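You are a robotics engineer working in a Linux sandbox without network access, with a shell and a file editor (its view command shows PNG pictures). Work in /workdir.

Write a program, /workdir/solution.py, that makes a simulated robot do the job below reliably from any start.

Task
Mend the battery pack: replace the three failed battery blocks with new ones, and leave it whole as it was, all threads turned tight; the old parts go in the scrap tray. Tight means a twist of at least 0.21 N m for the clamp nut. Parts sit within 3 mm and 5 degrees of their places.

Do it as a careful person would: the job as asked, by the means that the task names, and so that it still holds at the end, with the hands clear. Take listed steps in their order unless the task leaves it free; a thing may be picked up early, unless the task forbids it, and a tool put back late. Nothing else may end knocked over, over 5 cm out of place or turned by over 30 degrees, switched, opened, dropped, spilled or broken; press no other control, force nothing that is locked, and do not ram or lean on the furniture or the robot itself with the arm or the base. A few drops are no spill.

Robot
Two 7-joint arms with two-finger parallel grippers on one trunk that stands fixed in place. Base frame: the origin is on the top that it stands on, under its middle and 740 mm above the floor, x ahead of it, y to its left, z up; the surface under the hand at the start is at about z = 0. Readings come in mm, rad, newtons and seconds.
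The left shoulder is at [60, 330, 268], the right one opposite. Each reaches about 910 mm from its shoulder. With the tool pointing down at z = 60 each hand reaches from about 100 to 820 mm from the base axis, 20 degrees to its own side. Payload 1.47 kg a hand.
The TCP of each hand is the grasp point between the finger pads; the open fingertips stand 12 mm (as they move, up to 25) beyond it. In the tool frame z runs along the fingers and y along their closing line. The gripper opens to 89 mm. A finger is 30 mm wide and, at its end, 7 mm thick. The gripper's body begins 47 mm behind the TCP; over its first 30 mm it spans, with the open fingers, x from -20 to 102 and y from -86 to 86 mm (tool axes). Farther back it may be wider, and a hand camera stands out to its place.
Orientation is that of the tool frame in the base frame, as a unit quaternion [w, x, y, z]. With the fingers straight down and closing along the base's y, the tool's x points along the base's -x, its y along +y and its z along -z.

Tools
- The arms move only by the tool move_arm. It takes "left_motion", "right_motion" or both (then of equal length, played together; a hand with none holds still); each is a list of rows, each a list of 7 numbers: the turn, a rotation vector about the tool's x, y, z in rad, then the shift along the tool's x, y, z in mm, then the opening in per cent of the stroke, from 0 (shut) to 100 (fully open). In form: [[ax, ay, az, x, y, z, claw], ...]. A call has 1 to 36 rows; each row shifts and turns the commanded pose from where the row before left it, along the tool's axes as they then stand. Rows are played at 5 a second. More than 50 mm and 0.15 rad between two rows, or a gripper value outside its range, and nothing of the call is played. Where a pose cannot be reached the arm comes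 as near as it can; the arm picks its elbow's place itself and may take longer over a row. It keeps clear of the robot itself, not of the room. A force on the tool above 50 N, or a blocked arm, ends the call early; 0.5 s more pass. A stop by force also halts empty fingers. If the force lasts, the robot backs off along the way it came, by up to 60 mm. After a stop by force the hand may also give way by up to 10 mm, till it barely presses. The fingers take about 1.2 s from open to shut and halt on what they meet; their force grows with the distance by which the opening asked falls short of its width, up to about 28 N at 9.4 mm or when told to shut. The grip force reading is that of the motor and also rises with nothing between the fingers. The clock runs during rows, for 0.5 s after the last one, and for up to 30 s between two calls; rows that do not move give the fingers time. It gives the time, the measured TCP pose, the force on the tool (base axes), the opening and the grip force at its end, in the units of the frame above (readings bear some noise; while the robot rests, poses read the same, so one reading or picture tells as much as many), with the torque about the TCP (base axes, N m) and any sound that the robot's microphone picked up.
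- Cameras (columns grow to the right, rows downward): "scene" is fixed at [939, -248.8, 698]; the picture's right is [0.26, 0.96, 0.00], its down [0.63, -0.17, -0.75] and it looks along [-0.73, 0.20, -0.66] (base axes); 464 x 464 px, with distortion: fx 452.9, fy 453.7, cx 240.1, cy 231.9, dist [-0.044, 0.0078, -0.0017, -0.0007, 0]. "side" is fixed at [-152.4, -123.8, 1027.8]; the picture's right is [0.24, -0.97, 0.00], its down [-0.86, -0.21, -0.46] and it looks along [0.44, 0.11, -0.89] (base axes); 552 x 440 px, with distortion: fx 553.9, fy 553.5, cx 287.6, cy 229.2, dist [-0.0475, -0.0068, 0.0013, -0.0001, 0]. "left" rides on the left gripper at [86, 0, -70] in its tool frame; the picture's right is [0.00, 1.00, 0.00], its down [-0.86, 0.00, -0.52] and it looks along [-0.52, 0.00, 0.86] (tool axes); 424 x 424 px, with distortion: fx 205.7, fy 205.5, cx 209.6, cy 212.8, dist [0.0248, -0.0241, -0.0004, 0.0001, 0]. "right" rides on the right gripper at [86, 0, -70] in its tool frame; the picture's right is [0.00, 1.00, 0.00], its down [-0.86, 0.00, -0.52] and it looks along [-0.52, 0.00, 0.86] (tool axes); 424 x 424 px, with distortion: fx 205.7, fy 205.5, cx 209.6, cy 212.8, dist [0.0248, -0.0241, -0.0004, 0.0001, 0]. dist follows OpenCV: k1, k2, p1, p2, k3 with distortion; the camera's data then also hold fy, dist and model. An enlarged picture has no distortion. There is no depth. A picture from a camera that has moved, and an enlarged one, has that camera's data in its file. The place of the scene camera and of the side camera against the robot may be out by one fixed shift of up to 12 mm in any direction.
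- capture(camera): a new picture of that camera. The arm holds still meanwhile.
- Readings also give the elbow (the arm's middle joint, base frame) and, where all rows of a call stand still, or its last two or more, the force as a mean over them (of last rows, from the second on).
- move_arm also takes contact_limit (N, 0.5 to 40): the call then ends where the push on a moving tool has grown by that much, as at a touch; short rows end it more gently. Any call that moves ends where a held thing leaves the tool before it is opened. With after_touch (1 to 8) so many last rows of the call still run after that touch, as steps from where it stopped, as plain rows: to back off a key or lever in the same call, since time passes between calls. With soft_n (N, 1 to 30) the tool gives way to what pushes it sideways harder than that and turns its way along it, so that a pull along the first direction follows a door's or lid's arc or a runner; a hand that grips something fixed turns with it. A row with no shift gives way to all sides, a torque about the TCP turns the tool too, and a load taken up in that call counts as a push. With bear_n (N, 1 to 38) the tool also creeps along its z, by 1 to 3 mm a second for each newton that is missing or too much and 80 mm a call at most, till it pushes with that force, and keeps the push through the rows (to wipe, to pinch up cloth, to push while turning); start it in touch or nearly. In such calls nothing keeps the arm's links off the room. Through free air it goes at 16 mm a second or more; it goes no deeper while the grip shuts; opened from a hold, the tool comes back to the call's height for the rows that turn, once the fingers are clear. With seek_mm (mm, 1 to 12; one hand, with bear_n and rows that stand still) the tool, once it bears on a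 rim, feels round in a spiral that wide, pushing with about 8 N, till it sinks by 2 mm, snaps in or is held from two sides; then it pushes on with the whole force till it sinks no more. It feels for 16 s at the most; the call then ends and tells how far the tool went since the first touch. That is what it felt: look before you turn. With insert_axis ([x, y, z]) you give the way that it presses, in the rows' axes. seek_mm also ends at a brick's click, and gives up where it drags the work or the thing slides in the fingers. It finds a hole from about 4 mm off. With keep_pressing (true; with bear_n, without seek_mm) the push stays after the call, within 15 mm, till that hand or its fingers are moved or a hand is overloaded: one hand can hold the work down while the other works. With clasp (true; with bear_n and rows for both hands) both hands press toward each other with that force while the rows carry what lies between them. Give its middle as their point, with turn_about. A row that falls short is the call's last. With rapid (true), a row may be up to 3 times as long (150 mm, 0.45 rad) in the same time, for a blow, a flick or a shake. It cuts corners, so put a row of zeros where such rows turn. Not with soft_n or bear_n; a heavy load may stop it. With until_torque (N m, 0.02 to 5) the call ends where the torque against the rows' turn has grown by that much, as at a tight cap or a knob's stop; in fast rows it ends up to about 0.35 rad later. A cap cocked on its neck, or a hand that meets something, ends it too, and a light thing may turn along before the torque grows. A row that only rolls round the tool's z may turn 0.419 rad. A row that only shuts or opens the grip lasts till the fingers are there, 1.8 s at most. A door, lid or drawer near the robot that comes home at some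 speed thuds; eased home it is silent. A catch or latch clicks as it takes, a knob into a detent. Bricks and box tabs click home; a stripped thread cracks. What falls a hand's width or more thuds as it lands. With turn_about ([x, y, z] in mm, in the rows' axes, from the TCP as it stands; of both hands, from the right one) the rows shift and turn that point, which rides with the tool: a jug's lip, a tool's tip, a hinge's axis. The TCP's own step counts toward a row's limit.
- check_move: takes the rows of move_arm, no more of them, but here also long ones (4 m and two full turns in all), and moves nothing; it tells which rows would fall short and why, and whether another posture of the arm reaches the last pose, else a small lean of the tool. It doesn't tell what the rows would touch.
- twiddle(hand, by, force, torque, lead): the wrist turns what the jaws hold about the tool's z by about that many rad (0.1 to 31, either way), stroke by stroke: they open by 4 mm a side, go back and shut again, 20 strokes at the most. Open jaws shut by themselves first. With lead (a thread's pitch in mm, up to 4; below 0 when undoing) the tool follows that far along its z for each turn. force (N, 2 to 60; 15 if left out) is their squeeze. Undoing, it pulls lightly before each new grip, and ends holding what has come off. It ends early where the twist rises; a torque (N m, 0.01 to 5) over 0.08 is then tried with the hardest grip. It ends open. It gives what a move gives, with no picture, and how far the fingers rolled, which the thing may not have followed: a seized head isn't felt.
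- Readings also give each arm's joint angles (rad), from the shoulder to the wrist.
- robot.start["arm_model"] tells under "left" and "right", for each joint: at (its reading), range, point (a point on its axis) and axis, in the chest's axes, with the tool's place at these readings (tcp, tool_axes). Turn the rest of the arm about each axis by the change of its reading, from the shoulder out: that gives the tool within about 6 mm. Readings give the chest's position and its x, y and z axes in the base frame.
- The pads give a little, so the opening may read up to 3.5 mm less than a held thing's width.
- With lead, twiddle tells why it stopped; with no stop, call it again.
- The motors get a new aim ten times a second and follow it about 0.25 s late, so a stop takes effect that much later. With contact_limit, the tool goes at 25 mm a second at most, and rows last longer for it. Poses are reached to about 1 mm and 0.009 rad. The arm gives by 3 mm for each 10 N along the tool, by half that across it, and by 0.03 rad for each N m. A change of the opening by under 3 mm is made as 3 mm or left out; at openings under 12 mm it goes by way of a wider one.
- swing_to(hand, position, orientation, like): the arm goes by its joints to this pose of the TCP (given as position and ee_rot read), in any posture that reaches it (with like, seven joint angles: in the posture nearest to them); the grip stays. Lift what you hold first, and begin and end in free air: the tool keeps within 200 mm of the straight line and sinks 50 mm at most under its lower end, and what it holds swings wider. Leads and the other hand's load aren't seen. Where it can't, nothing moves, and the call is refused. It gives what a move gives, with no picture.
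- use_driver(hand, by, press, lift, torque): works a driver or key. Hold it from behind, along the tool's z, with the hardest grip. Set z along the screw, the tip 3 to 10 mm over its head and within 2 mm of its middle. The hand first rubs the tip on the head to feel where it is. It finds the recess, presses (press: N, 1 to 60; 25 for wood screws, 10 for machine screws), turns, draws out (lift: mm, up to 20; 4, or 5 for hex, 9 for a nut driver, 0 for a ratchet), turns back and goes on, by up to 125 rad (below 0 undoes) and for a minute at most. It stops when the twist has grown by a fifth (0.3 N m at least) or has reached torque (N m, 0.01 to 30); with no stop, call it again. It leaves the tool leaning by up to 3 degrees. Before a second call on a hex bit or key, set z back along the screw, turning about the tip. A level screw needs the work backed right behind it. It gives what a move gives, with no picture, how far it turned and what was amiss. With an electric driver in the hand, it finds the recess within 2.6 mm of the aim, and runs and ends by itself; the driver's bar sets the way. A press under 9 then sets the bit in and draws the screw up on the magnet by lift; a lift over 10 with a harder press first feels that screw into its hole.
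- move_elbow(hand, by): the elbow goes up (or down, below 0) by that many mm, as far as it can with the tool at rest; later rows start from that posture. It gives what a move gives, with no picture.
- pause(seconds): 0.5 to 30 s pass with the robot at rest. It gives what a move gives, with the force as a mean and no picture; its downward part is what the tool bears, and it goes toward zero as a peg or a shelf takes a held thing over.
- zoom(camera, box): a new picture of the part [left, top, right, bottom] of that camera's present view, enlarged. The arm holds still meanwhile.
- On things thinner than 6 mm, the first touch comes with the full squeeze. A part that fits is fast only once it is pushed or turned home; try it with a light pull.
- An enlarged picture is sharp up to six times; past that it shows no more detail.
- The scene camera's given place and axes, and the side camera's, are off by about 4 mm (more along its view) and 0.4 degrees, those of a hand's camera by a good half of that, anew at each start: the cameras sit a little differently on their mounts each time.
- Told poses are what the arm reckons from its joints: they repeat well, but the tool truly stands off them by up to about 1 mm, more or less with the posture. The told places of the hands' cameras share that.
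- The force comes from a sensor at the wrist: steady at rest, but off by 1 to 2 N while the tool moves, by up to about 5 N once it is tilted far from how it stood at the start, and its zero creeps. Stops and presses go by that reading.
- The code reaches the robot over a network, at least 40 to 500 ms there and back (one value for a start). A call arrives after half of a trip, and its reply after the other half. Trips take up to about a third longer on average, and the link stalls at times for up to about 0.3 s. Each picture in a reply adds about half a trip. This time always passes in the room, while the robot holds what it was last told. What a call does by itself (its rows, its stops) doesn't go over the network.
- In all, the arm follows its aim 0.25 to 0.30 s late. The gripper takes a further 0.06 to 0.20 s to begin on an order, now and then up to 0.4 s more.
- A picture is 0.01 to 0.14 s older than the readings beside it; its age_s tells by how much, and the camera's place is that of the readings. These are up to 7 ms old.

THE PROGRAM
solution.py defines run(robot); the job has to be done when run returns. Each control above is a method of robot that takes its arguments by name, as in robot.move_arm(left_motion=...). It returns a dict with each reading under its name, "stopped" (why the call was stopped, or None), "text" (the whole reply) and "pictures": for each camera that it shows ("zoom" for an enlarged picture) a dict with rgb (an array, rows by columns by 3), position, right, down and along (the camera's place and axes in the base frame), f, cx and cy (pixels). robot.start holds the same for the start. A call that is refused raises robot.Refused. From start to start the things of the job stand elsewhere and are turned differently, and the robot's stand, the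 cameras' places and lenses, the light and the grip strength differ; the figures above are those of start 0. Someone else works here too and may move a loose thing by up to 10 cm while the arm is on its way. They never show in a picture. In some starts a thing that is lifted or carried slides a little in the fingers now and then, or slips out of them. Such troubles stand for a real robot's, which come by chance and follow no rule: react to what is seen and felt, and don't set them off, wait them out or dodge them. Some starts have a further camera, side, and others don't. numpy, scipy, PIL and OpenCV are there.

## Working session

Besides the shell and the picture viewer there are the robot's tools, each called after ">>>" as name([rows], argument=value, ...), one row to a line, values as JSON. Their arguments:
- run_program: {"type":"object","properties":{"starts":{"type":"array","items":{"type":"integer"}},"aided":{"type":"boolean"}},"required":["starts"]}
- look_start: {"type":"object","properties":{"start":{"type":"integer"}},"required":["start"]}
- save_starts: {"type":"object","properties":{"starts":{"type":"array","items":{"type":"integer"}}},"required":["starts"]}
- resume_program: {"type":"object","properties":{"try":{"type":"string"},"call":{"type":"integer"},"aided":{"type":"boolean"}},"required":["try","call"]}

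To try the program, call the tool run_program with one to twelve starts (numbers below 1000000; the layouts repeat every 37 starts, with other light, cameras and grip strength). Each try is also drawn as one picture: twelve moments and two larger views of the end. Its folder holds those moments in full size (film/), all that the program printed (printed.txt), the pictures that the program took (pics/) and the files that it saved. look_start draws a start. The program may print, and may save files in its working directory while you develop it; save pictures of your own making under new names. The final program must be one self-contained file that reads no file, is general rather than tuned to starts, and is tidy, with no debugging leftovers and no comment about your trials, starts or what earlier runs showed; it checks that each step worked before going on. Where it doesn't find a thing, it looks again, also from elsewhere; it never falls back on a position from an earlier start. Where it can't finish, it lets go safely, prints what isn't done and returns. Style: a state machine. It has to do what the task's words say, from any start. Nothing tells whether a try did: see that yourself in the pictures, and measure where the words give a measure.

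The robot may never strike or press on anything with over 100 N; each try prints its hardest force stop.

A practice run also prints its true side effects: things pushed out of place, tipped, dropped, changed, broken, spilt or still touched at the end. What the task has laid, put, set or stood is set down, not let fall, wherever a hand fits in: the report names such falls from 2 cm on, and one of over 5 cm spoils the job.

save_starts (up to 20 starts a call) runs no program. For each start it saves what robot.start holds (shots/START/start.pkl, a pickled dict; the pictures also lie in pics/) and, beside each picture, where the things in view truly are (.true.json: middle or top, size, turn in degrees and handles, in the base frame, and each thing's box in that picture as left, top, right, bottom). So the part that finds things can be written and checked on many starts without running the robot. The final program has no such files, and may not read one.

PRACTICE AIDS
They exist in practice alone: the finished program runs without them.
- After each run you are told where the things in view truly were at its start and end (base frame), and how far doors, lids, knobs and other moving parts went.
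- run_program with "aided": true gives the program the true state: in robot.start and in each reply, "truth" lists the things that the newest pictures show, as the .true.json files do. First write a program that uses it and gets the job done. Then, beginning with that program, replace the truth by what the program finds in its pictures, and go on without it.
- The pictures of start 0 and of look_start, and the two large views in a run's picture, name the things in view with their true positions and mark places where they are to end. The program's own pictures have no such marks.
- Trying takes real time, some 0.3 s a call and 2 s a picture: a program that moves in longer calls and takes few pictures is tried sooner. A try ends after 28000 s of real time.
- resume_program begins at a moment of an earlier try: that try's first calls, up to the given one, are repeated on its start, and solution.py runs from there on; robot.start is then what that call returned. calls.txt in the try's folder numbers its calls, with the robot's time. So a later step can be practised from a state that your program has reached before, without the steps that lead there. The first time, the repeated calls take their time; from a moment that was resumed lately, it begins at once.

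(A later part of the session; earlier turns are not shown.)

```bash
cd /workdir && ls && wc -l src/*.py dev/*.py && cat src/a_geom.py src/b_models.py
```

```text
build.py
dev
old
pics
runs
shots
solution.py
src
start0
tmp
tools_mont.py
tools_truth.py
   110 src/a_geom.py
   209 src/b_models.py
   296 src/c_vision.py
   218 src/d_arm.py
   165 src/e_bench.py
   288 src/f_hands.py
   411 src/g_job.py
    73 dev/base.py
    16 dev/col.py
    20 dev/e1.py
    43 dev/e10.py
    30 dev/e11.py
    36 dev/e2.py
    26 dev/e3.py
    38 dev/e4.py
    31 dev/e5.py
    25 dev/e6.py
    43 dev/e7.py
    46 dev/e8.py
    48 dev/e9.py
    24 dev/fv.py
    97 dev/harness.py
    47 dev/loc.py
    20 dev/meas.py
    18 dev/rect.py
    28 dev/t1.py
    24 dev/t2.py
    12 dev/t3.py
    21 dev/t4.py
    18 dev/t5.py
    24 dev/truthscene.py
    23 dev/viz.py
     8 dev/x1.py
    53 dev/x2.py
    59 dev/x3.py
  2648 total
"""Mends the battery pack: nuts, clamp bar and bus bars off, failed blocks out, new ones in, all back on."""
from collections import namedtuple
from enum import Enum, auto
from functools import cache, cached_property
from heapq import heapify, heappop, heappush
from itertools import islice, product

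import cv2
import numpy as np
from scipy.ndimage import distance_transform_edt, minimum_filter1d
from scipy.spatial.transform import Rotation


# ---------------------------------------------------------------- geometry (mm, degrees, 4 x 4 poses)

def pose(x=0.0, y=0.0, z=0.0, yaw=0.0, pitch=0.0, roll=0.0):
    T = np.eye(4)
    T[:3, :3] = Rotation.from_euler('ZYX', [yaw, pitch, roll], degrees=True).as_matrix()
    T[:3, 3] = x, y, z
    return T


def twist(v):
    """The pose made of a shift and a rotation vector, or an array of such poses."""
    v = np.asarray(v, float)
    T = np.tile(np.eye(4), (*v.shape[:-1], 1, 1))
    T[..., :3, :3] = Rotation.from_rotvec(v[..., 3:].reshape(-1, 3), degrees=True).as_matrix().reshape(*T.shape[:-2], 3, 3)
    T[..., :3, 3] = v[..., :3]
    return T


def untwist(T):
    return np.r_[T[:3, 3], Rotation.from_matrix(T[:3, :3]).as_rotvec(degrees=True)]


def apply(T, points):
    return np.asarray(points, float) @ T[:3, :3].T + T[:3, 3]


def wrap(angle, period=360.0):
    return (angle + period / 2) % period - period / 2


def ramp(value, low, high):
    return np.clip((value - low) / (high - low), 0, 1)


def heading(T):
    """Yaw of a thing or of the tool, read from its y axis, which stays level when it pitches."""
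    return np.degrees(np.arctan2(-T[0, 1], T[1, 1]))


def tilt(T):
    """How far a thing leans from upright."""
    return np.degrees(np.arccos(np.clip(T[..., 2, 2], -1, 1)))


def raised(T, dz):
    return pose(z=dz) @ T


def levelled(T, z):
    return pose(T[0, 3], T[1, 3], z, heading(T))


def box(x, y, z):
    """Corners of a box, from a pair of limits for each axis."""
    return np.unique([[a, b, c] for a in x for b in y for c in z], axis=0).astype(float)


def patch(x, y, z, length, width):
    return box((x - length / 2, x + length / 2), (y - width / 2, y + width / 2), (z, z))


def ring(x, y, z, radius):
    a = np.linspace(0, 2 * np.pi, 24, endpoint=False)
    return np.c_[x + radius * np.cos(a), y + radius * np.sin(a), np.full(len(a), z)]


def outline(x, y, z, step=8.0):
    """Points round a level rectangle."""
    xs, ys = (np.linspace(*limits, int(abs(limits[1] - limits[0]) / step) + 2) for limits in (x, y))
    return np.array([[a, b, z] for a in xs for b in y] + [[a, b, z] for a in x for b in ys], float)


def grid(centre, half, step, z):
    axes = [c + np.arange(-round(h / step), round(h / step) + 1) * step for c, h in zip(centre, half)]
    return np.stack([*np.meshgrid(*axes, indexing='ij'), np.full([len(a) for a in axes], float(z))], -1)


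def outside(beyond):
    """Distance from a box, below 0 inside, for points that lie so far beyond its faces along each axis."""
    return np.linalg.norm(np.maximum(beyond, 0), axis=-1) + np.minimum(beyond.max(-1), 0)


inv = np.linalg.inv
DOWN = pose(pitch=180)




def within_lean(tool):
    """Whether the tool points down steeply enough for the arm; it can lean farther with its camera on top."""
    return tool[2, 2] < -0.54 and tool[2, 0] > -0.62


def backed(tool, distance):
    """The tool's pose after backing off as straight up as the plane of its pads allows."""
    way = np.array([0, 0, 1]) - tool[2, 1] * tool[:3, 1]
    return pose(*distance * way / np.linalg.norm(way)) @ tool
# ---------------------------------------------------------------- the gripper

def fingertip(opening):
    """How far the fingertips stand beyond the TCP."""
    return 25 - 13 * (max(opening - 20, 0) / 69) ** 2


def gripper_solids(opening):
    """What the hand's camera sees of the gripper, as convex solids in the tool frame."""
    half, tip = opening / 2, fingertip(opening)
    solids = [box((-22, 22), (-60, 60), (-66, -52))]
    for side in (-1, 1):
        solids.append(np.r_[box((-16, 16), (side * (half - 0.3), side * (half + 8)), (tip + 1, tip + 1)),
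                            box((-16, 16), (side * (half - 0.3), side * (half + 16)), (tip - 45, tip - 8))])
        solids.append(np.r_[box((-19, 19), (side * half, side * (half + 26)), (tip - 55, tip - 38)),
                            box((-19, 19), (side * 10, side * (55 + 0.4 * half)), (-60, -55))])
    return solids


def gripper_points(opening):
    """Points on the hull of the gripper and wrist, in the tool frame."""
    half, tip, wide = opening / 2, fingertip(opening), 50 + 0.41 * opening
    points = [outline((-22, 22), (-wide, wide), z) for z in (-47, -62)]
    points += [outline((22, 104), (-45, 45), -47), outline((-45, 110), (-50, 50), -90, 20)]
    points += [ring(0, 0, z, radius) for z, radius in ((-140, 55), (-200, 55), (-270, 70))]
    for side, z in product((-1, 1), np.linspace(tip, -38, 8)):
        thick = np.interp(-z, (-tip, 9 - tip, 35 - tip, 30), (7, 14.5, 16, 42))
        points.append(outline((-15, 15), (side * half, side * (half + thick)), z))
    return np.vstack(points)


# ---------------------------------------------------------------- the parts

SLOTS = (-105, -63, -21, 21, 63, 105)   # along the pack
STUD, RAIL = 140, 38                    # studs and pins along the pack; bus bars across it
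FLOOR, BLOCK_TOP, BAR_SEAT, BAR_REST, TRAY_FLOOR = 6, 68, 72, 74, 4
NUT_SEAT, NUT_START, STUD_TOP = 75.5, 83, 86
THREAD = 1.25
MATERIALS = ('table', 'plain', 'red', 'orange', 'yellow', 'green', 'any')

# The tool's pose in a part's frame, the width between the fingers, a cost that is 0 for the part's usual grip,
# and the ways to put the part down with it, as (steps left until it stands, pose), the best first.
Grip = namedtuple('Grip', 'pose width cost rests')


def slab(material, x, y, z, rounded=False):
    """A solid from a pair of limits, or a half width, for each axis; a rounded one is an upright cylinder."""
    low, high = np.transpose([sorted(limits) if np.ndim(limits) else (-limits, limits) for limits in (x, y, z)])
    return np.r_[(low + high) / 2, (high - low) / 2, rounded, MATERIALS.index(material)]


def rod(material, x, y, z, radius):
    return slab(material, (x - radius, x + radius), (y - radius, y + radius), z, True)


class Model:
    """The shape and look of a kind of part. Its frame stands on its foot, with x along it toward the red end or side.

    solids: its body, from slab and rod. marks: convex outlines or single edges to fit, each with its channel.
    pattern: rectangles (material, x, y, length, width, weight) as seen from above at the height face.
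    period: the turn after which it looks the same. hold: the TCP's height and the width at its usual grip.
    rests: the ways to put it down, as (steps left until it stands, roll, pitch).
    """

    def __init__(self, solids, marks, pattern, face, period, hold=(0, 0), rests=()):
        self.solids, self.marks, self.pattern, self.face, self.period = np.array(solids), marks, pattern, face, period
        self.height, self.width = hold
        self.turns = range(0, 360, 30 if period < 90 else 180)
        self.half = (abs(self.solids[:, :3]) + self.solids[:, 3:6]).max(0) * (1, 1, 0.5)
        self.centre = np.array([0, 0, self.half[2]])
        self.corners = self.centre + self.half * box((-1, 1), (-1, 1), (-1, 1))
        self.rests = [(steps, pose(pitch=pitch) @ pose(**{'yaw' if period < 90 else 'roll': roll}))
                      for steps, roll, pitch in rests]

    def gap(self, points):
        """How far points in its frame lie outside its body."""
        offset = abs(points[..., None, :] - self.solids[:, :3])
        radial = np.hypot(offset[..., :1], offset[..., 1:2]) * (1, 0, 0) + offset * (0, 0, 1)
        return outside(np.where(self.solids[:, 6:7] > 0, radial, offset) - self.solids[:, 3:6]).min(-1)

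    def cast(self, origin, rays):
        """How far along the rays its body is first met, all solids taken as boxes, and the material there."""
        rays = np.float32(rays + 1e-7)[..., None, :]
        middle, reach = np.float32(self.solids[:, :3] - origin) / rays, np.float32(self.solids[:, 3:6]) / abs(rays)
        near, far = (middle - reach).max(-1), (middle + reach).min(-1)
        near[(near > far) | (near < 0)] = np.inf
        return near.min(-1), self.solids[near.argmin(-1), 7]

    @cached_property
    def skin(self):
        """Points spread evenly over its surface in no order, as rows of place, normal times area, and material."""
        step, rows = np.sqrt((self.solids[:, 3:6].prod(1, keepdims=True) / self.solids[:, 3:6]).sum() / 700), []
        for solid, axis, side in product(self.solids, range(3), (-1, 1)):
            cells = [np.linspace(-1, 1, 2 * int(2 * half / step) + 3)[1::2] for half in solid[3:6]]
            cells[axis] = [side]
            unit = np.array(list(product(*cells)), float)
            normal = np.tile(side * np.eye(3)[axis], (len(unit), 1))
            area = 4 * solid[3:6].prod() / solid[3 + axis] / len(unit) * (np.pi / 4 if solid[6] else 1)
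            if solid[6]:
                unit[:, :2] *= (abs(unit[:, :2]).max(1) / np.hypot(unit[:, 0], unit[:, 1] + 1e-9))[:, None]
                normal = normal if axis == 2 else unit * (1, 1, 0)
            points = solid[:3] + unit * solid[3:6]
            rows.append(np.c_[points, area * normal, np.full(len(unit), solid[7])][self.gap(points + 0.05 * normal) > 0])
        return np.random.default_rng(0).permutation(np.vstack(rows))

    def stance(self, attitude):
        """Its pose when it lies in an attitude with its middle over the origin."""
        x, y, _ = apply(attitude, self.centre)
        return pose(-x, -y, -apply(attitude, self.skin[:, :3])[:, 2].min()) @ attitude

    @cached_property
    def usual_grips(self):
        return [Grip(pose(z=self.height, yaw=turn) @ DOWN, self.width, 0, [(0, np.eye(4))]) for turn in self.turns]

    @cached_property
    def other_grips(self):
        """All grips at which both pads meet enough of it, and with which it can be put down again."""
        closings = [pose(yaw=turn) for turn in self.turns] + [pose(roll=90), pose(roll=-90)]
        rests = [(steps, self.stance(attitude)) for steps, attitude in self.rests]
        areas, grips = np.linalg.norm(self.skin[:, 3:6], axis=1), []
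        for closing, quarter, angle in product(closings, range(0, 360, 90), (0, 15, 35, 55, 75)):
            frame = pose(*self.centre) @ closing @ pose(pitch=quarter + angle)
            x, y, z = apply(inv(frame), self.skin[:, :3]).T
            for shift, depth in product((0, -6, 6, -12, 12, -24, 24, -60, 60, -110, 110), (9, 15, 21, 27)):
                edge = np.minimum(15 - abs(x - shift), z[abs(x - shift) < 15].min(initial=999) + depth - z)
                if not (edge > 1).any():
                    continue
                low, high = y[edge > -2].min(), y[edge > -2].max()
                pads = [(edge > 1) & (abs(y - side) < 1.3) for side in (low, high)]
                area = min(areas[pad].sum() for pad in pads)
                if area > 40 and high - low < 70:
                    tip, lever = z[edge > 0].min() + depth, np.hypot(x[pads[0]].mean(), z[pads[0]].mean())
                    tool = frame @ pose(shift, (low + high) / 2, tip - fingertip(high - low))
                    hand = gripper_points(round(high - low) + 6)
                    fitting = [(steps, T) for steps, T in rests
                               if within_lean(T @ tool) and apply(T @ tool, hand)[:, 2].min() > (-9 if steps % 1 else 1)]
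                    grips.append(Grip(tool, high - low, 10 + 4 * (25 + lever) / np.sqrt(area), fitting))
        return [grip for grip in grips if grip.rests]


def placed(marks, T):
    return [(channel, apply(T, points)) for channel, points in marks]


def joined(things):
    """One model of things, given as (model, pose), that stand square to each other."""
    solids = [np.c_[apply(T, model.solids[:, :3]), model.solids[:, 3:6] @ abs(T[:3, :3]).T, model.solids[:, 6:]]
              for model, T in things]
    return Model(np.vstack(solids), [mark for model, T in things for mark in placed(model.marks, T)], (), 0, 360)


def block_model(label):
    solids = [slab('plain', 48, 12.5, (0, 62)), slab(label, 48.1, 12.6, (32, 56)), slab(label, 27, 11, (62, 62.2)),
              slab('red', (28, 48.1), 12.6, (56, 61)), slab('red', (29, 47), 11, (62, 62.2)),
              *(rod('plain', x, 0, (62, 66), 4) for x in (-RAIL, RAIL))]
    marks = [(label, patch(0, 0, 62.2, 54, 22)), ('red', patch(RAIL, 0, 62.2, 18, 22)),
             *(('white', ring(x, 0, 66, 3.8)) for x in (-RAIL, RAIL))]
    pattern = [(label, 0, 0, 54, 20, 0.4), ('red', RAIL, 0, 18, 20, 0.6), ('red', RAIL, 0, 44, 46, -0.45),
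               ('plain', -RAIL, 0, 18, 20, 0.2)]
    rests = [(0, 0, 0), (1, 0, 90), (1, 0, -90), (2, 90, 0), (2, -90, 0)]
    return Model(solids, marks, pattern, 62, 360, (61.5, 25), rests)


# A bar that is let go while it leans falls on to its foot, or from its back on to its side.
BAR_RESTS = [(steps, side * roll, 0) for steps, roll in ((0, 0), (0.5, 40), (1, 90), (1.5, 140)) for side in (-1, 1)]


def bus_bar_model(colour):
    material, strokes = ('red', [(10, 2.4), (2.4, 10)]) if colour == 'red' else ('plain', [(10, 2.4)])
    solids = [slab(material, 149, 8, (0.2, 12)), slab(material, 30, 7, (12, 24)), slab('orange', 128, 5, (0, 0.2))]
    marks = [('white', patch(x, 0, 12.4, *stroke)) for x in (-85, 85) for stroke in strokes]
    marks += [(colour, box((-149, 149), (-8, 8), (0, 12))), *(('hole', ring(x, 0, 12, 3.5)) for x in (-STUD, STUD))]
    return Model(solids, marks, (), 12, 180, (28.5, 16), BAR_RESTS)


def pack_model():
    solids = [slab('plain', 59, 155, (0, FLOOR)), *(slab('plain', (56 * k, 59 * k), 155, (0, 24)) for k in (-1, 1))]
    solids += [slab('plain', 53, (y + 14 * k, y + 17 * k), (0, 22)) for y in SLOTS for k in (-1, 1)]
    marks = []
    for y in (-STUD, STUD):
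        solids += [rod('plain', 0, y, (0, BLOCK_TOP), 5.5), rod('plain', 0, y, (0, STUD_TOP), 4)]
        for x, material in ((-RAIL, 'plain'), (RAIL, 'red')):
            solids += [slab(material, (x - 8, x + 8), (y - 7.5, y + 7.5), (0, BAR_SEAT)), rod('yellow', x, y, (0, 82), 2.5)]
            marks += [('brass', ring(x, y, 82, 2))]
    pattern = [('red', RAIL, 0, 14, 298, 0.45), ('plain', -RAIL, 0, 14, 298, 0.15), ('yellow', 0, 0, 16, 306, 0.5),
               ('red', 0, 0, 14, 298, -0.3), ('yellow', 0, 0, 100, 360, -0.3)]
    return Model(solids, marks, pattern, 86, 360)


PACK = pack_model()
NEW_BLOCK, FAILED_BLOCK = block_model('green'), block_model('orange')
RED_BAR, BLACK_BAR = bus_bar_model('red'), bus_bar_model('black')
CLAMP_BAR = Model([slab('yellow', 153, 10, (0, 8)), slab('yellow', 95, 6, (8, 24))],
                  [('yellow', box((-153, 153), (-10, 10), (0.3, 7.7))),
                   *(('yellow', np.array([[152.7 * k, 8 * k, 7.6], [152.7 * k, -8 * k, 7.6]])) for k in (-1, 1))],
                  (), 10, 180, (35, 12), BAR_RESTS)
NUT = Model([rod('yellow', 0, 0, (16, 30), 13.6), rod('yellow', 0, 0, (0, 16), 9)], [('brass', ring(0, 0, 30, 13.2))],
            (), 30, 1, (38, 27.5), [(0, 0, 0), *((1, roll, 90) for roll in range(0, 360, 30)), (2, 0, 180)])
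TRAY = Model([slab('red', 116, 96, (0, TRAY_FLOOR)), *(slab('red', (116 * k, 120 * k), 100, (0, 40)) for k in (-1, 1)),
              *(slab('red', 120, (96 * k, 100 * k), (0, 40)) for k in (-1, 1))],
             [('red', box((-120, 120), (-100, 100), (0, 40)))],
             [('red', 0, 0, 240, 200, 2.6), ('red', 0, 0, 300, 260, -2.6)], 30, 180)
COLUMN = Model([rod('any', 0, 0, (0, 500), 62)], (), (), 0, 1)     # the robot's post, and each of its shoulders
LEAFLET = Model([slab('any', 95, 225, (0, 375))], (), (), 0, 360)

RED_SEAT, BLACK_SEAT, CLAMP_SEAT = pose(RAIL, 0, BAR_SEAT, 90), pose(-RAIL, 0, BAR_SEAT, 90), pose(0, 0, BLOCK_TOP, 90)
SIGNS = [mark for mark in placed(RED_BAR.marks, RED_SEAT) + placed(BLACK_BAR.marks, BLACK_SEAT) if mark[0] == 'white']
GAUGE = Model(PACK.solids, SIGNS, (), 0, 360)     # the closed pack, by the signs on its bus bars
```

```bash
cd /workdir && cat src/c_vision.py
```

```text
# ---------------------------------------------------------------- seeing

# Mixes of R, G and B in which a material is brighter than what lies round it.
CHANNELS = {'red': (1, -1, 0), 'yellow': (0, 1, -1), 'green': (-0.5, 1, -0.5), 'white': (0, 0.3, 0.7),
            'orange': (1, 0, -1), 'brass': (1, 0, -0.4), 'hole': (-1, 0, 0), 'black': (1, -1.7, 0.7)}
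FAR = 3000.0
LEVEL = np.array([1, 1, 0, 0, 0, 1])     # the freedoms of a thing that stands on the table


def materials(rgb):
    """How much each pixel looks like each material, from 0 to 1."""
    r, g, b = np.moveaxis(cv2.GaussianBlur(rgb, (0, 0), 0.6) + 4.0, -1, 0)
    warm, sunny, bright = (r - g) / (r + g), (g - b) / (g + b), (r + g + b) / 3
    leafy = (g - (r + b) / 2) / bright
    plain = ramp(leafy, 0.12, 0.07) * ramp(abs(warm), 0.16, 0.1) * ramp(abs(sunny), 0.16, 0.1)
    table = ramp(leafy, 0.06, 0.12) * ramp(leafy, 0.45, 0.33) * ramp(warm, -0.02, -0.06)
    daylight = np.median(np.r_[bright[(table > 0.5) & (bright > 45)], np.full(2000, 75)])
    shade = ramp(bright / daylight, 0.56, 0.42) * ramp(warm, 0.1, 0.04)    # dark sides take on the table's green
    glare = ramp(np.minimum(r, g), 215, 240) * ramp(sunny, 0.0, 0.03)
    return {'red': ramp(warm, 0.1, 0.22) * ramp(sunny, 0.19, 0.11),
            'orange': ramp(warm, 0.11, 0.19) * ramp(sunny, 0.1, 0.17),
            'yellow': np.maximum(ramp(sunny, 0.1, 0.22) * ramp(warm, -0.09, -0.03) * ramp(warm, 0.26, 0.16), glare),
            'green': ramp(leafy, 0.3, 0.42) * ramp(warm, -0.05, -0.12),
            'table': table * (1 - shade),
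            'plain': np.maximum(plain * ramp(bright, 165, 125), shade),
            'any': np.ones_like(plain),
            'white': plain * ramp(bright, 95, 125)}


class View:
    """A picture, freed of distortion, with its camera's place and the solids that hide parts of the scene in it."""

    def __init__(self, picture, mount=np.eye(4), cover=()):
        f, cx, cy = picture['f'], picture['cx'], picture['cy']
        self.lens = np.array([[f, 0, cx], [0, picture.get('fy', f), cy], [0, 0, 1.0]])
        rgb, bends = np.float32(picture['rgb']), np.array(picture.get('dist', [0.0] * 5), float)
        self.rgb = cv2.undistort(rgb, self.lens, bends)
        self.open = np.float32(cv2.undistort(np.ones(rgb.shape[:2], np.float32), self.lens, bends) > 0.99)
        self.told = np.eye(4)
        self.told[:3, :3] = Rotation.from_matrix(np.c_[picture['right'], picture['down'], picture['along']]).as_matrix()
        self.told[:3, 3] = picture['position']
        self.camera = self.told @ mount
        self.depth = np.full(self.open.shape, FAR, np.float32)
        self.layers = {}
        for solid in cover:
            corners = self.project(solid)[0].clip(-5000, 5000).round().astype(np.int32)
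            cv2.fillConvexPoly(self.open, cv2.convexHull(corners), 0)

    def project(self, points, camera=None):
        """Pixels of points in the base frame, and the mm that a pixel spans at each."""
        local = apply(inv(self.camera if camera is None else camera), points)
        depth = np.maximum(local[..., 2], 5.0)
        return self.lens[:2, 2] + self.lens.diagonal()[:2] * local[..., :2] / depth[..., None], depth / self.lens[0, 0]

    def layer(self, name):
        if name not in self.layers:
            self.layers[name] = cv2.GaussianBlur(self.rgb @ np.float32(CHANNELS[name]), (0, 0), 0.9)
        return self.layers[name]

    @cached_property
    def looks(self):
        return materials(self.rgb)

    @staticmethod
    def sample(image, pixels):
        pixels = pixels.astype(np.float32)
        return cv2.remap(image, pixels[..., 0], pixels[..., 1], cv2.INTER_LINEAR, borderValue=0)

    def expect(self, things, table):
        """Takes in what is known to be there: things as (model, pose), and the table top's limits in x and y.

        That gives the depth of each pixel, and how well the known scene explains its colour.
        """
        (height, width), eye = self.open.shape, self.camera[:3, 3]
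        rays = np.stack(np.broadcast_arrays(np.arange(0.5, width, 2), np.arange(0.5, height, 2)[:, None], 1), -1)
        rays = rays @ (self.camera[:3, :3] @ inv(self.lens)).T
        depth = eye[2] / np.maximum(-rays[..., 2], eye[2] / FAR)
        hits = eye[:2] + depth[..., None] * rays[..., :2]
        shown = np.where(((hits > table[0]) & (hits < table[1])).all(-1), 0, MATERIALS.index('any'))
        for model, T in things:
            pixels = (self.project(apply(T, model.corners))[0] / 2).clip(0, width).astype(int)
            window = tuple(slice(low, high + 2) for low, high in zip(pixels.min(0), pixels.max(0)))[::-1]
            near, material = model.cast(apply(inv(T), eye), rays[window] @ T[:3, :3])
            shown[window] = np.where(near < depth[window], material, shown[window])
            depth[window] = np.minimum(near, depth[window])
        self.depth, shown = (cv2.resize(np.float32(image), (width, height), interpolation=cv2.INTER_NEAREST)
                             for image in (depth, shown))
        doubt = np.ones((2 * int(1 + 2 * self.lens[0, 0] / eye[2]) + 1,) * 2)
        self.known = np.max([cv2.dilate(np.uint8(shown == k), doubt) * self.looks[name]
                             for k, name in enumerate(MATERIALS)], 0)
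        self.clear = self.depth * self.open * (shown != MATERIALS.index('any'))
        self.clear[[0, -1]] = self.clear[:, [0, -1]] = 0
        self.gains = np.stack([self.looks[name] - self.known for name in MATERIALS])
        return self


def mosaic(views, names, points):
    """The materials at a grid of points, as a mean over the views that show them, and where any does."""
    sums, total = {name: 0.0 for name in names}, 0.0
    for view in views:
        pixels, size = view.project(points)
        weight = view.sample(view.open, pixels) / np.float32(size) ** 2
        total = total + weight
        for name in names:
            sums[name] = sums[name] + weight * view.sample(view.looks[name], pixels)
    return {name: sums[name] / np.maximum(total, 1e-6) for name in names}, np.float32(total > 1e-3)


def detect(views, model, centre, half, step=2.5, z=0.0, count=1):
    """The likeliest upright poses of a model in a window of the table, as (score, pose), best first."""
    reach = max(np.hypot(abs(x) + a / 2, abs(y) + b / 2) for _, x, y, a, b, _ in model.pattern)
    points = grid(centre, np.add(half, reach), step, z + model.face)
    maps, seen = mosaic(views, {p[0] for p in model.pattern}, points)
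    offsets = grid((0, 0), (reach, reach), step, 0)
    best, best_yaw = np.full(seen.shape, -9.0), np.zeros(seen.shape)
    for yaw in np.arange(0, model.period, min(10.0, np.degrees(7 / reach))):
        local = offsets @ pose(yaw=yaw)[:3, :3]
        score = 0.0
        for name, x, y, a, b, weight in model.pattern:
            inside = np.float32(ramp(a / 2 - abs(local[..., 0] - x), -step / 2, step / 2)
                                * ramp(b / 2 - abs(local[..., 1] - y), -step / 2, step / 2))
            inside /= inside.sum()
            shown = cv2.filter2D(seen, -1, inside, borderType=cv2.BORDER_CONSTANT)
            found = cv2.filter2D(maps[name], -1, inside, borderType=cv2.BORDER_CONSTANT)
            score = score + weight * found / (0.3 + 0.7 * shown)
        best_yaw[score > best] = yaw
        best = np.maximum(best, score)
    best[(abs(points[..., :2] - centre) > half).any(-1)] = -9.0
    hits = []
    for _ in range(count):
        at = np.unravel_index(best.argmax(), best.shape)
        T = pose(*points[at][:2], z, best_yaw[at])
        hits.append((best[at], T))
        best[(abs(apply(inv(T), points)[..., :2]) < model.half[:2] * 1.6).all(-1)] = -9.0
    return hits


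def find_edges(view, camera, model, T, span):
    """Looks for the outline of each mark within span mm of where the pose T puts it.

    Gives a row for each point of it in view: the model's point, the pixel found, the normal in mm a pixel,
    the weight (0 where no edge shows) and the point's share of its mark.
    """
    found = []
    for channel, points in model.marks:
        pixels = view.project(apply(T, points), camera)[0]
        start = cv2.convexHull(pixels.astype(np.float32), returnPoints=False)[:, 0]
        start, end = (start, np.roll(start, -1)) if len(points) > 2 else np.array([[0], [1]])
        side = pixels[end] - pixels[start]
        length = np.linalg.norm(side, axis=1) + 1e-9
        number = int(np.clip(length.sum() / 3, 8, 80))
        due = np.sqrt(np.linalg.norm(points[end] - points[start], axis=1))   # short sides get more than their share
        way = (np.arange(number) + 0.5) / number * due.sum()
        k = np.searchsorted(np.cumsum(due), way)
        share = 1 - (np.cumsum(due)[k] - way) / due[k]
        local = points[start[k]] + share[:, None] * (points[end[k]] - points[start[k]])
        at, size = view.project(apply(T, local), camera)
        normal = np.c_[side[k, 1], -side[k, 0]] / length[k, None]
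        limit = np.maximum(span / size, 2.5)
        steps = np.linspace(-1, 1, 41) * limit[:, None]
        line = at[:, None] + steps[..., None] * normal[:, None]
        usable = view.sample(view.open, at[:, None] + np.array([[-3], [0], [3]]) * normal[:, None]).min(1) > 0.99
        usable &= view.sample(view.depth, at[None])[0] > size * view.lens[0, 0] - 6
        layer = view.layer(channel)
        fall = view.sample(layer, line - normal[:, None]) - view.sample(layer, line + normal[:, None])
        fall *= view.sample(view.open, line) > 0.99
        peak = (fall * (1 - 0.5 * np.linspace(-1, 1, 41) ** 2)).argmax(1)
        near = abs(steps - steps[np.arange(number), peak, None]) < np.maximum(2.0, limit / 19)[:, None]
        top = (fall * near).max(1)
        mass = near * np.maximum(fall - 0.6 * top[:, None], 0) + 1e-9
        shift = (mass * steps).sum(1) / mass.sum(1)
        good = (top > 7) & (peak > 0) & (peak < 40)
        weight = good * np.sqrt(8 / number) * ramp(top, 0, 25) / (0.15 + 0.3 * size)
        found.append(np.c_[local, at + shift[:, None] * normal, normal * size[:, None], weight,
                           np.full(number, 1 / number)][usable])
    return np.vstack(found)


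def fit(views, model, T, spread, spans=(6, 3, 1.5, 1), mount_spread=()):
    """Fits a pose to the outlines in the views; spread is how far each of its six freedoms may be off.

    With mount_spread the error in the camera's mount is fitted too. Gives the pose, the mount's correction and
    a quality: the share of the outline that was found where they put it, in the direction where it is least.
    """
    spread = np.r_[spread, mount_spread]
    x, unit = np.zeros(len(spread)), np.eye(len(spread))

    def unpack(x):
        values = np.r_[x * spread, np.zeros(6)]
        return T @ twist(values[:6]), twist(values[6:12])

    def misses(x):
        thing, mount = unpack(x)
        pixels = np.vstack([view.project(apply(thing, e[:, :3]), view.camera @ mount)[0]
                            for view, e in zip(views, edges)])
        return ((pixels - every[:, 3:5]) * every[:, 5:7]).sum(1)

    for span in spans:
        thing, mount = unpack(x)
        edges = [find_edges(view, view.camera @ mount, model, thing, span) for view in views]
        every = np.vstack(edges)
        miss = misses(x)
        slope = np.stack([(misses(x + 0.01 * e) - miss) / 0.01 for e in unit], 1)
        step = np.zeros(len(x))
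        for soft in np.geomspace(span, span / 4, 10):
            weight = every[:, 7] ** 2 / (1 + ((miss + slope @ step) / soft) ** 2) ** 2
            step = -np.linalg.solve(slope.T * weight @ slope + unit, slope.T * weight @ miss + x)
        x = x + step
    size = np.linalg.norm(every[:, 5:7], axis=1)
    normal = every[:, 5:7] / size[:, None]
    agree = (every[:, 7] > 0) & (abs(misses(x)) < 0.5 + 0.6 * size)
    shown, found = (normal.T * weight @ normal for weight in (every[:, 8], every[:, 8] * agree))
    return (*unpack(x), np.linalg.eigvals(np.linalg.solve(shown + 0.03 * np.eye(2), found)).real.min())



def weigh(views, skin, poses, gains=True):
    """For each pose: the sum, over the pixels that the skin would cover, of how much better it explains them than
    the known scene does (or without gains, of how well it does), and their number."""
    points = np.float32(np.c_[skin[:, :3], np.ones(len(skin))].T)
    planes = np.float32(np.c_[skin[:, 3:6], -(skin[:, :3] * skin[:, 3:6]).sum(1)].T)
    total, area, backward = 0.0, 0.0, inv(poses)
    for view in views:
        height, width = view.clear.shape
        u, v, depth = np.moveaxis(np.float32(view.lens @ inv(view.camera)[:3] @ poses) @ points, 1, 0)
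        depth = np.maximum(depth, 20)
        at = np.int32(v / depth + 0.5).clip(0, height - 1) * width + np.int32(u / depth + 0.5).clip(0, width - 1)
        weight = np.maximum(np.float32(backward @ view.camera[:, 3]) @ planes, 0) / (depth * depth * depth)
        weight *= depth < view.clear.take(at) + 3
        gain = view.gains.take(at + np.int32(skin[:, 6]) * height * width)
        total = total + (weight * (gain if gains else gain + view.known.take(at))).sum(1)
        area = area + weight.sum(1)
    return total, area + 1e-9


def refine(views, model, poses, stages, level):
    """Improves poses by random trials, and gives them best first. Level ones only slide and turn on the table.

    Each stage is (poses kept, points of skin, rounds, step in mm).
    """
    random, middle, brood = np.random.default_rng(1), pose(*model.centre), 8
    scale = np.r_[1, 1, 1, 80 / np.linalg.norm(model.half * (1 - np.eye(3)), axis=1)] * (LEVEL if level else 1)

    def score(trials):
        lowest = (trials[:, 2, :3] @ skin[:, :3].T).min(1) + trials[:, 2, 3]
        gain, area = weigh(views, skin, trials)
        return gain + 0.03 * area * np.minimum(lowest + 1, 0)

    for keep, count, rounds, step in stages:
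        skin = model.skin[:count]
        scores = score(poses)
        best = np.argsort(-scores)[:keep]
        poses, scores = poses[best], scores[best]
        for _ in range(rounds):
            shape = len(poses), brood, 6
            moves = twist(step * scale * random.normal(size=shape) * random.choice((0, 0, 0.4, 1), shape))
            trials = poses[:, None] @ middle @ moves @ inv(middle)
            tried = score(trials.reshape(-1, 4, 4)).reshape(-1, brood)
            better = tried.max(1) > scores
            poses[better], scores[better] = trials[better, tried.argmax(1)[better]], tried.max(1)[better]
    return poses[np.argsort(-scores)]


def locate(views, model, places, level=False):
    """The pose in which a model, near some of the places, best explains what the known scene leaves unexplained."""
    random = np.random.default_rng(2)
    votes, voters = np.zeros(len(places)), np.full(len(places), 0.7)
    for view in views:
        pixels, size = view.project(places)
        at = tuple(pixels.round().astype(int).clip(0, np.array(view.clear.shape[::-1]) - 1).T[::-1])
        seen = size * view.lens[0, 0] < view.clear[at]
        votes += seen * view.gains[np.unique(model.skin[:, 6]).astype(int)].max(0)[at]
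        voters += seen
    likely = np.maximum(votes / voters, 0) ** 3 + 1e-9
    start, end = places[random.choice(len(places), (2, 6000), p=likely / likely.sum())]
    along = end - start + random.normal(size=start.shape)
    close = np.linalg.norm(along, axis=1, keepdims=True) < 2 * model.half.max()
    angles = np.c_[np.arctan2(along[:, 1], along[:, 0]), np.arctan2(-along[:, 2], np.hypot(along[:, 0], along[:, 1])),
                   random.integers(4, size=len(along)) * np.pi / 2]
    seeds = np.c_[start + close * along / 2, angles]
    if level:
        seeds[:, 2], angles = model.centre[2], angles * (1, 0, 0)
    seeds[:, 3:] = Rotation.from_euler('ZYX', angles).as_rotvec(degrees=True)
    poses = refine(views, model, twist(seeds) @ pose(*-model.centre), ((200, 120, 6, 14), (30, 300, 12, 6)), level)
    flips = Rotation.create_group('C4' if level else 'O').as_rotvec(degrees=True)
    flips = pose(*model.centre) @ twist(np.c_[0 * flips, flips]) @ pose(*-model.centre)
    for count, stages in ((3, ((40, 600, 10, 4), (6, 1500, 12, 2))), (1, ((8, 3000, 10, 2), (3, None, 12, 0.8)))):
        poses = refine(views, model, (poses[:count, None] @ flips).reshape(-1, 4, 4), stages, level)
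    return poses[0]


def likeness(views, model, T):
    """How well the pixels that a model would cover at a pose match it, and how much better than the known scene."""
    (match, area), (gain, _) = (weigh(views, model.skin, T[None], gains) for gains in (False, True))
    return (match / area)[0], (gain / area)[0]
```

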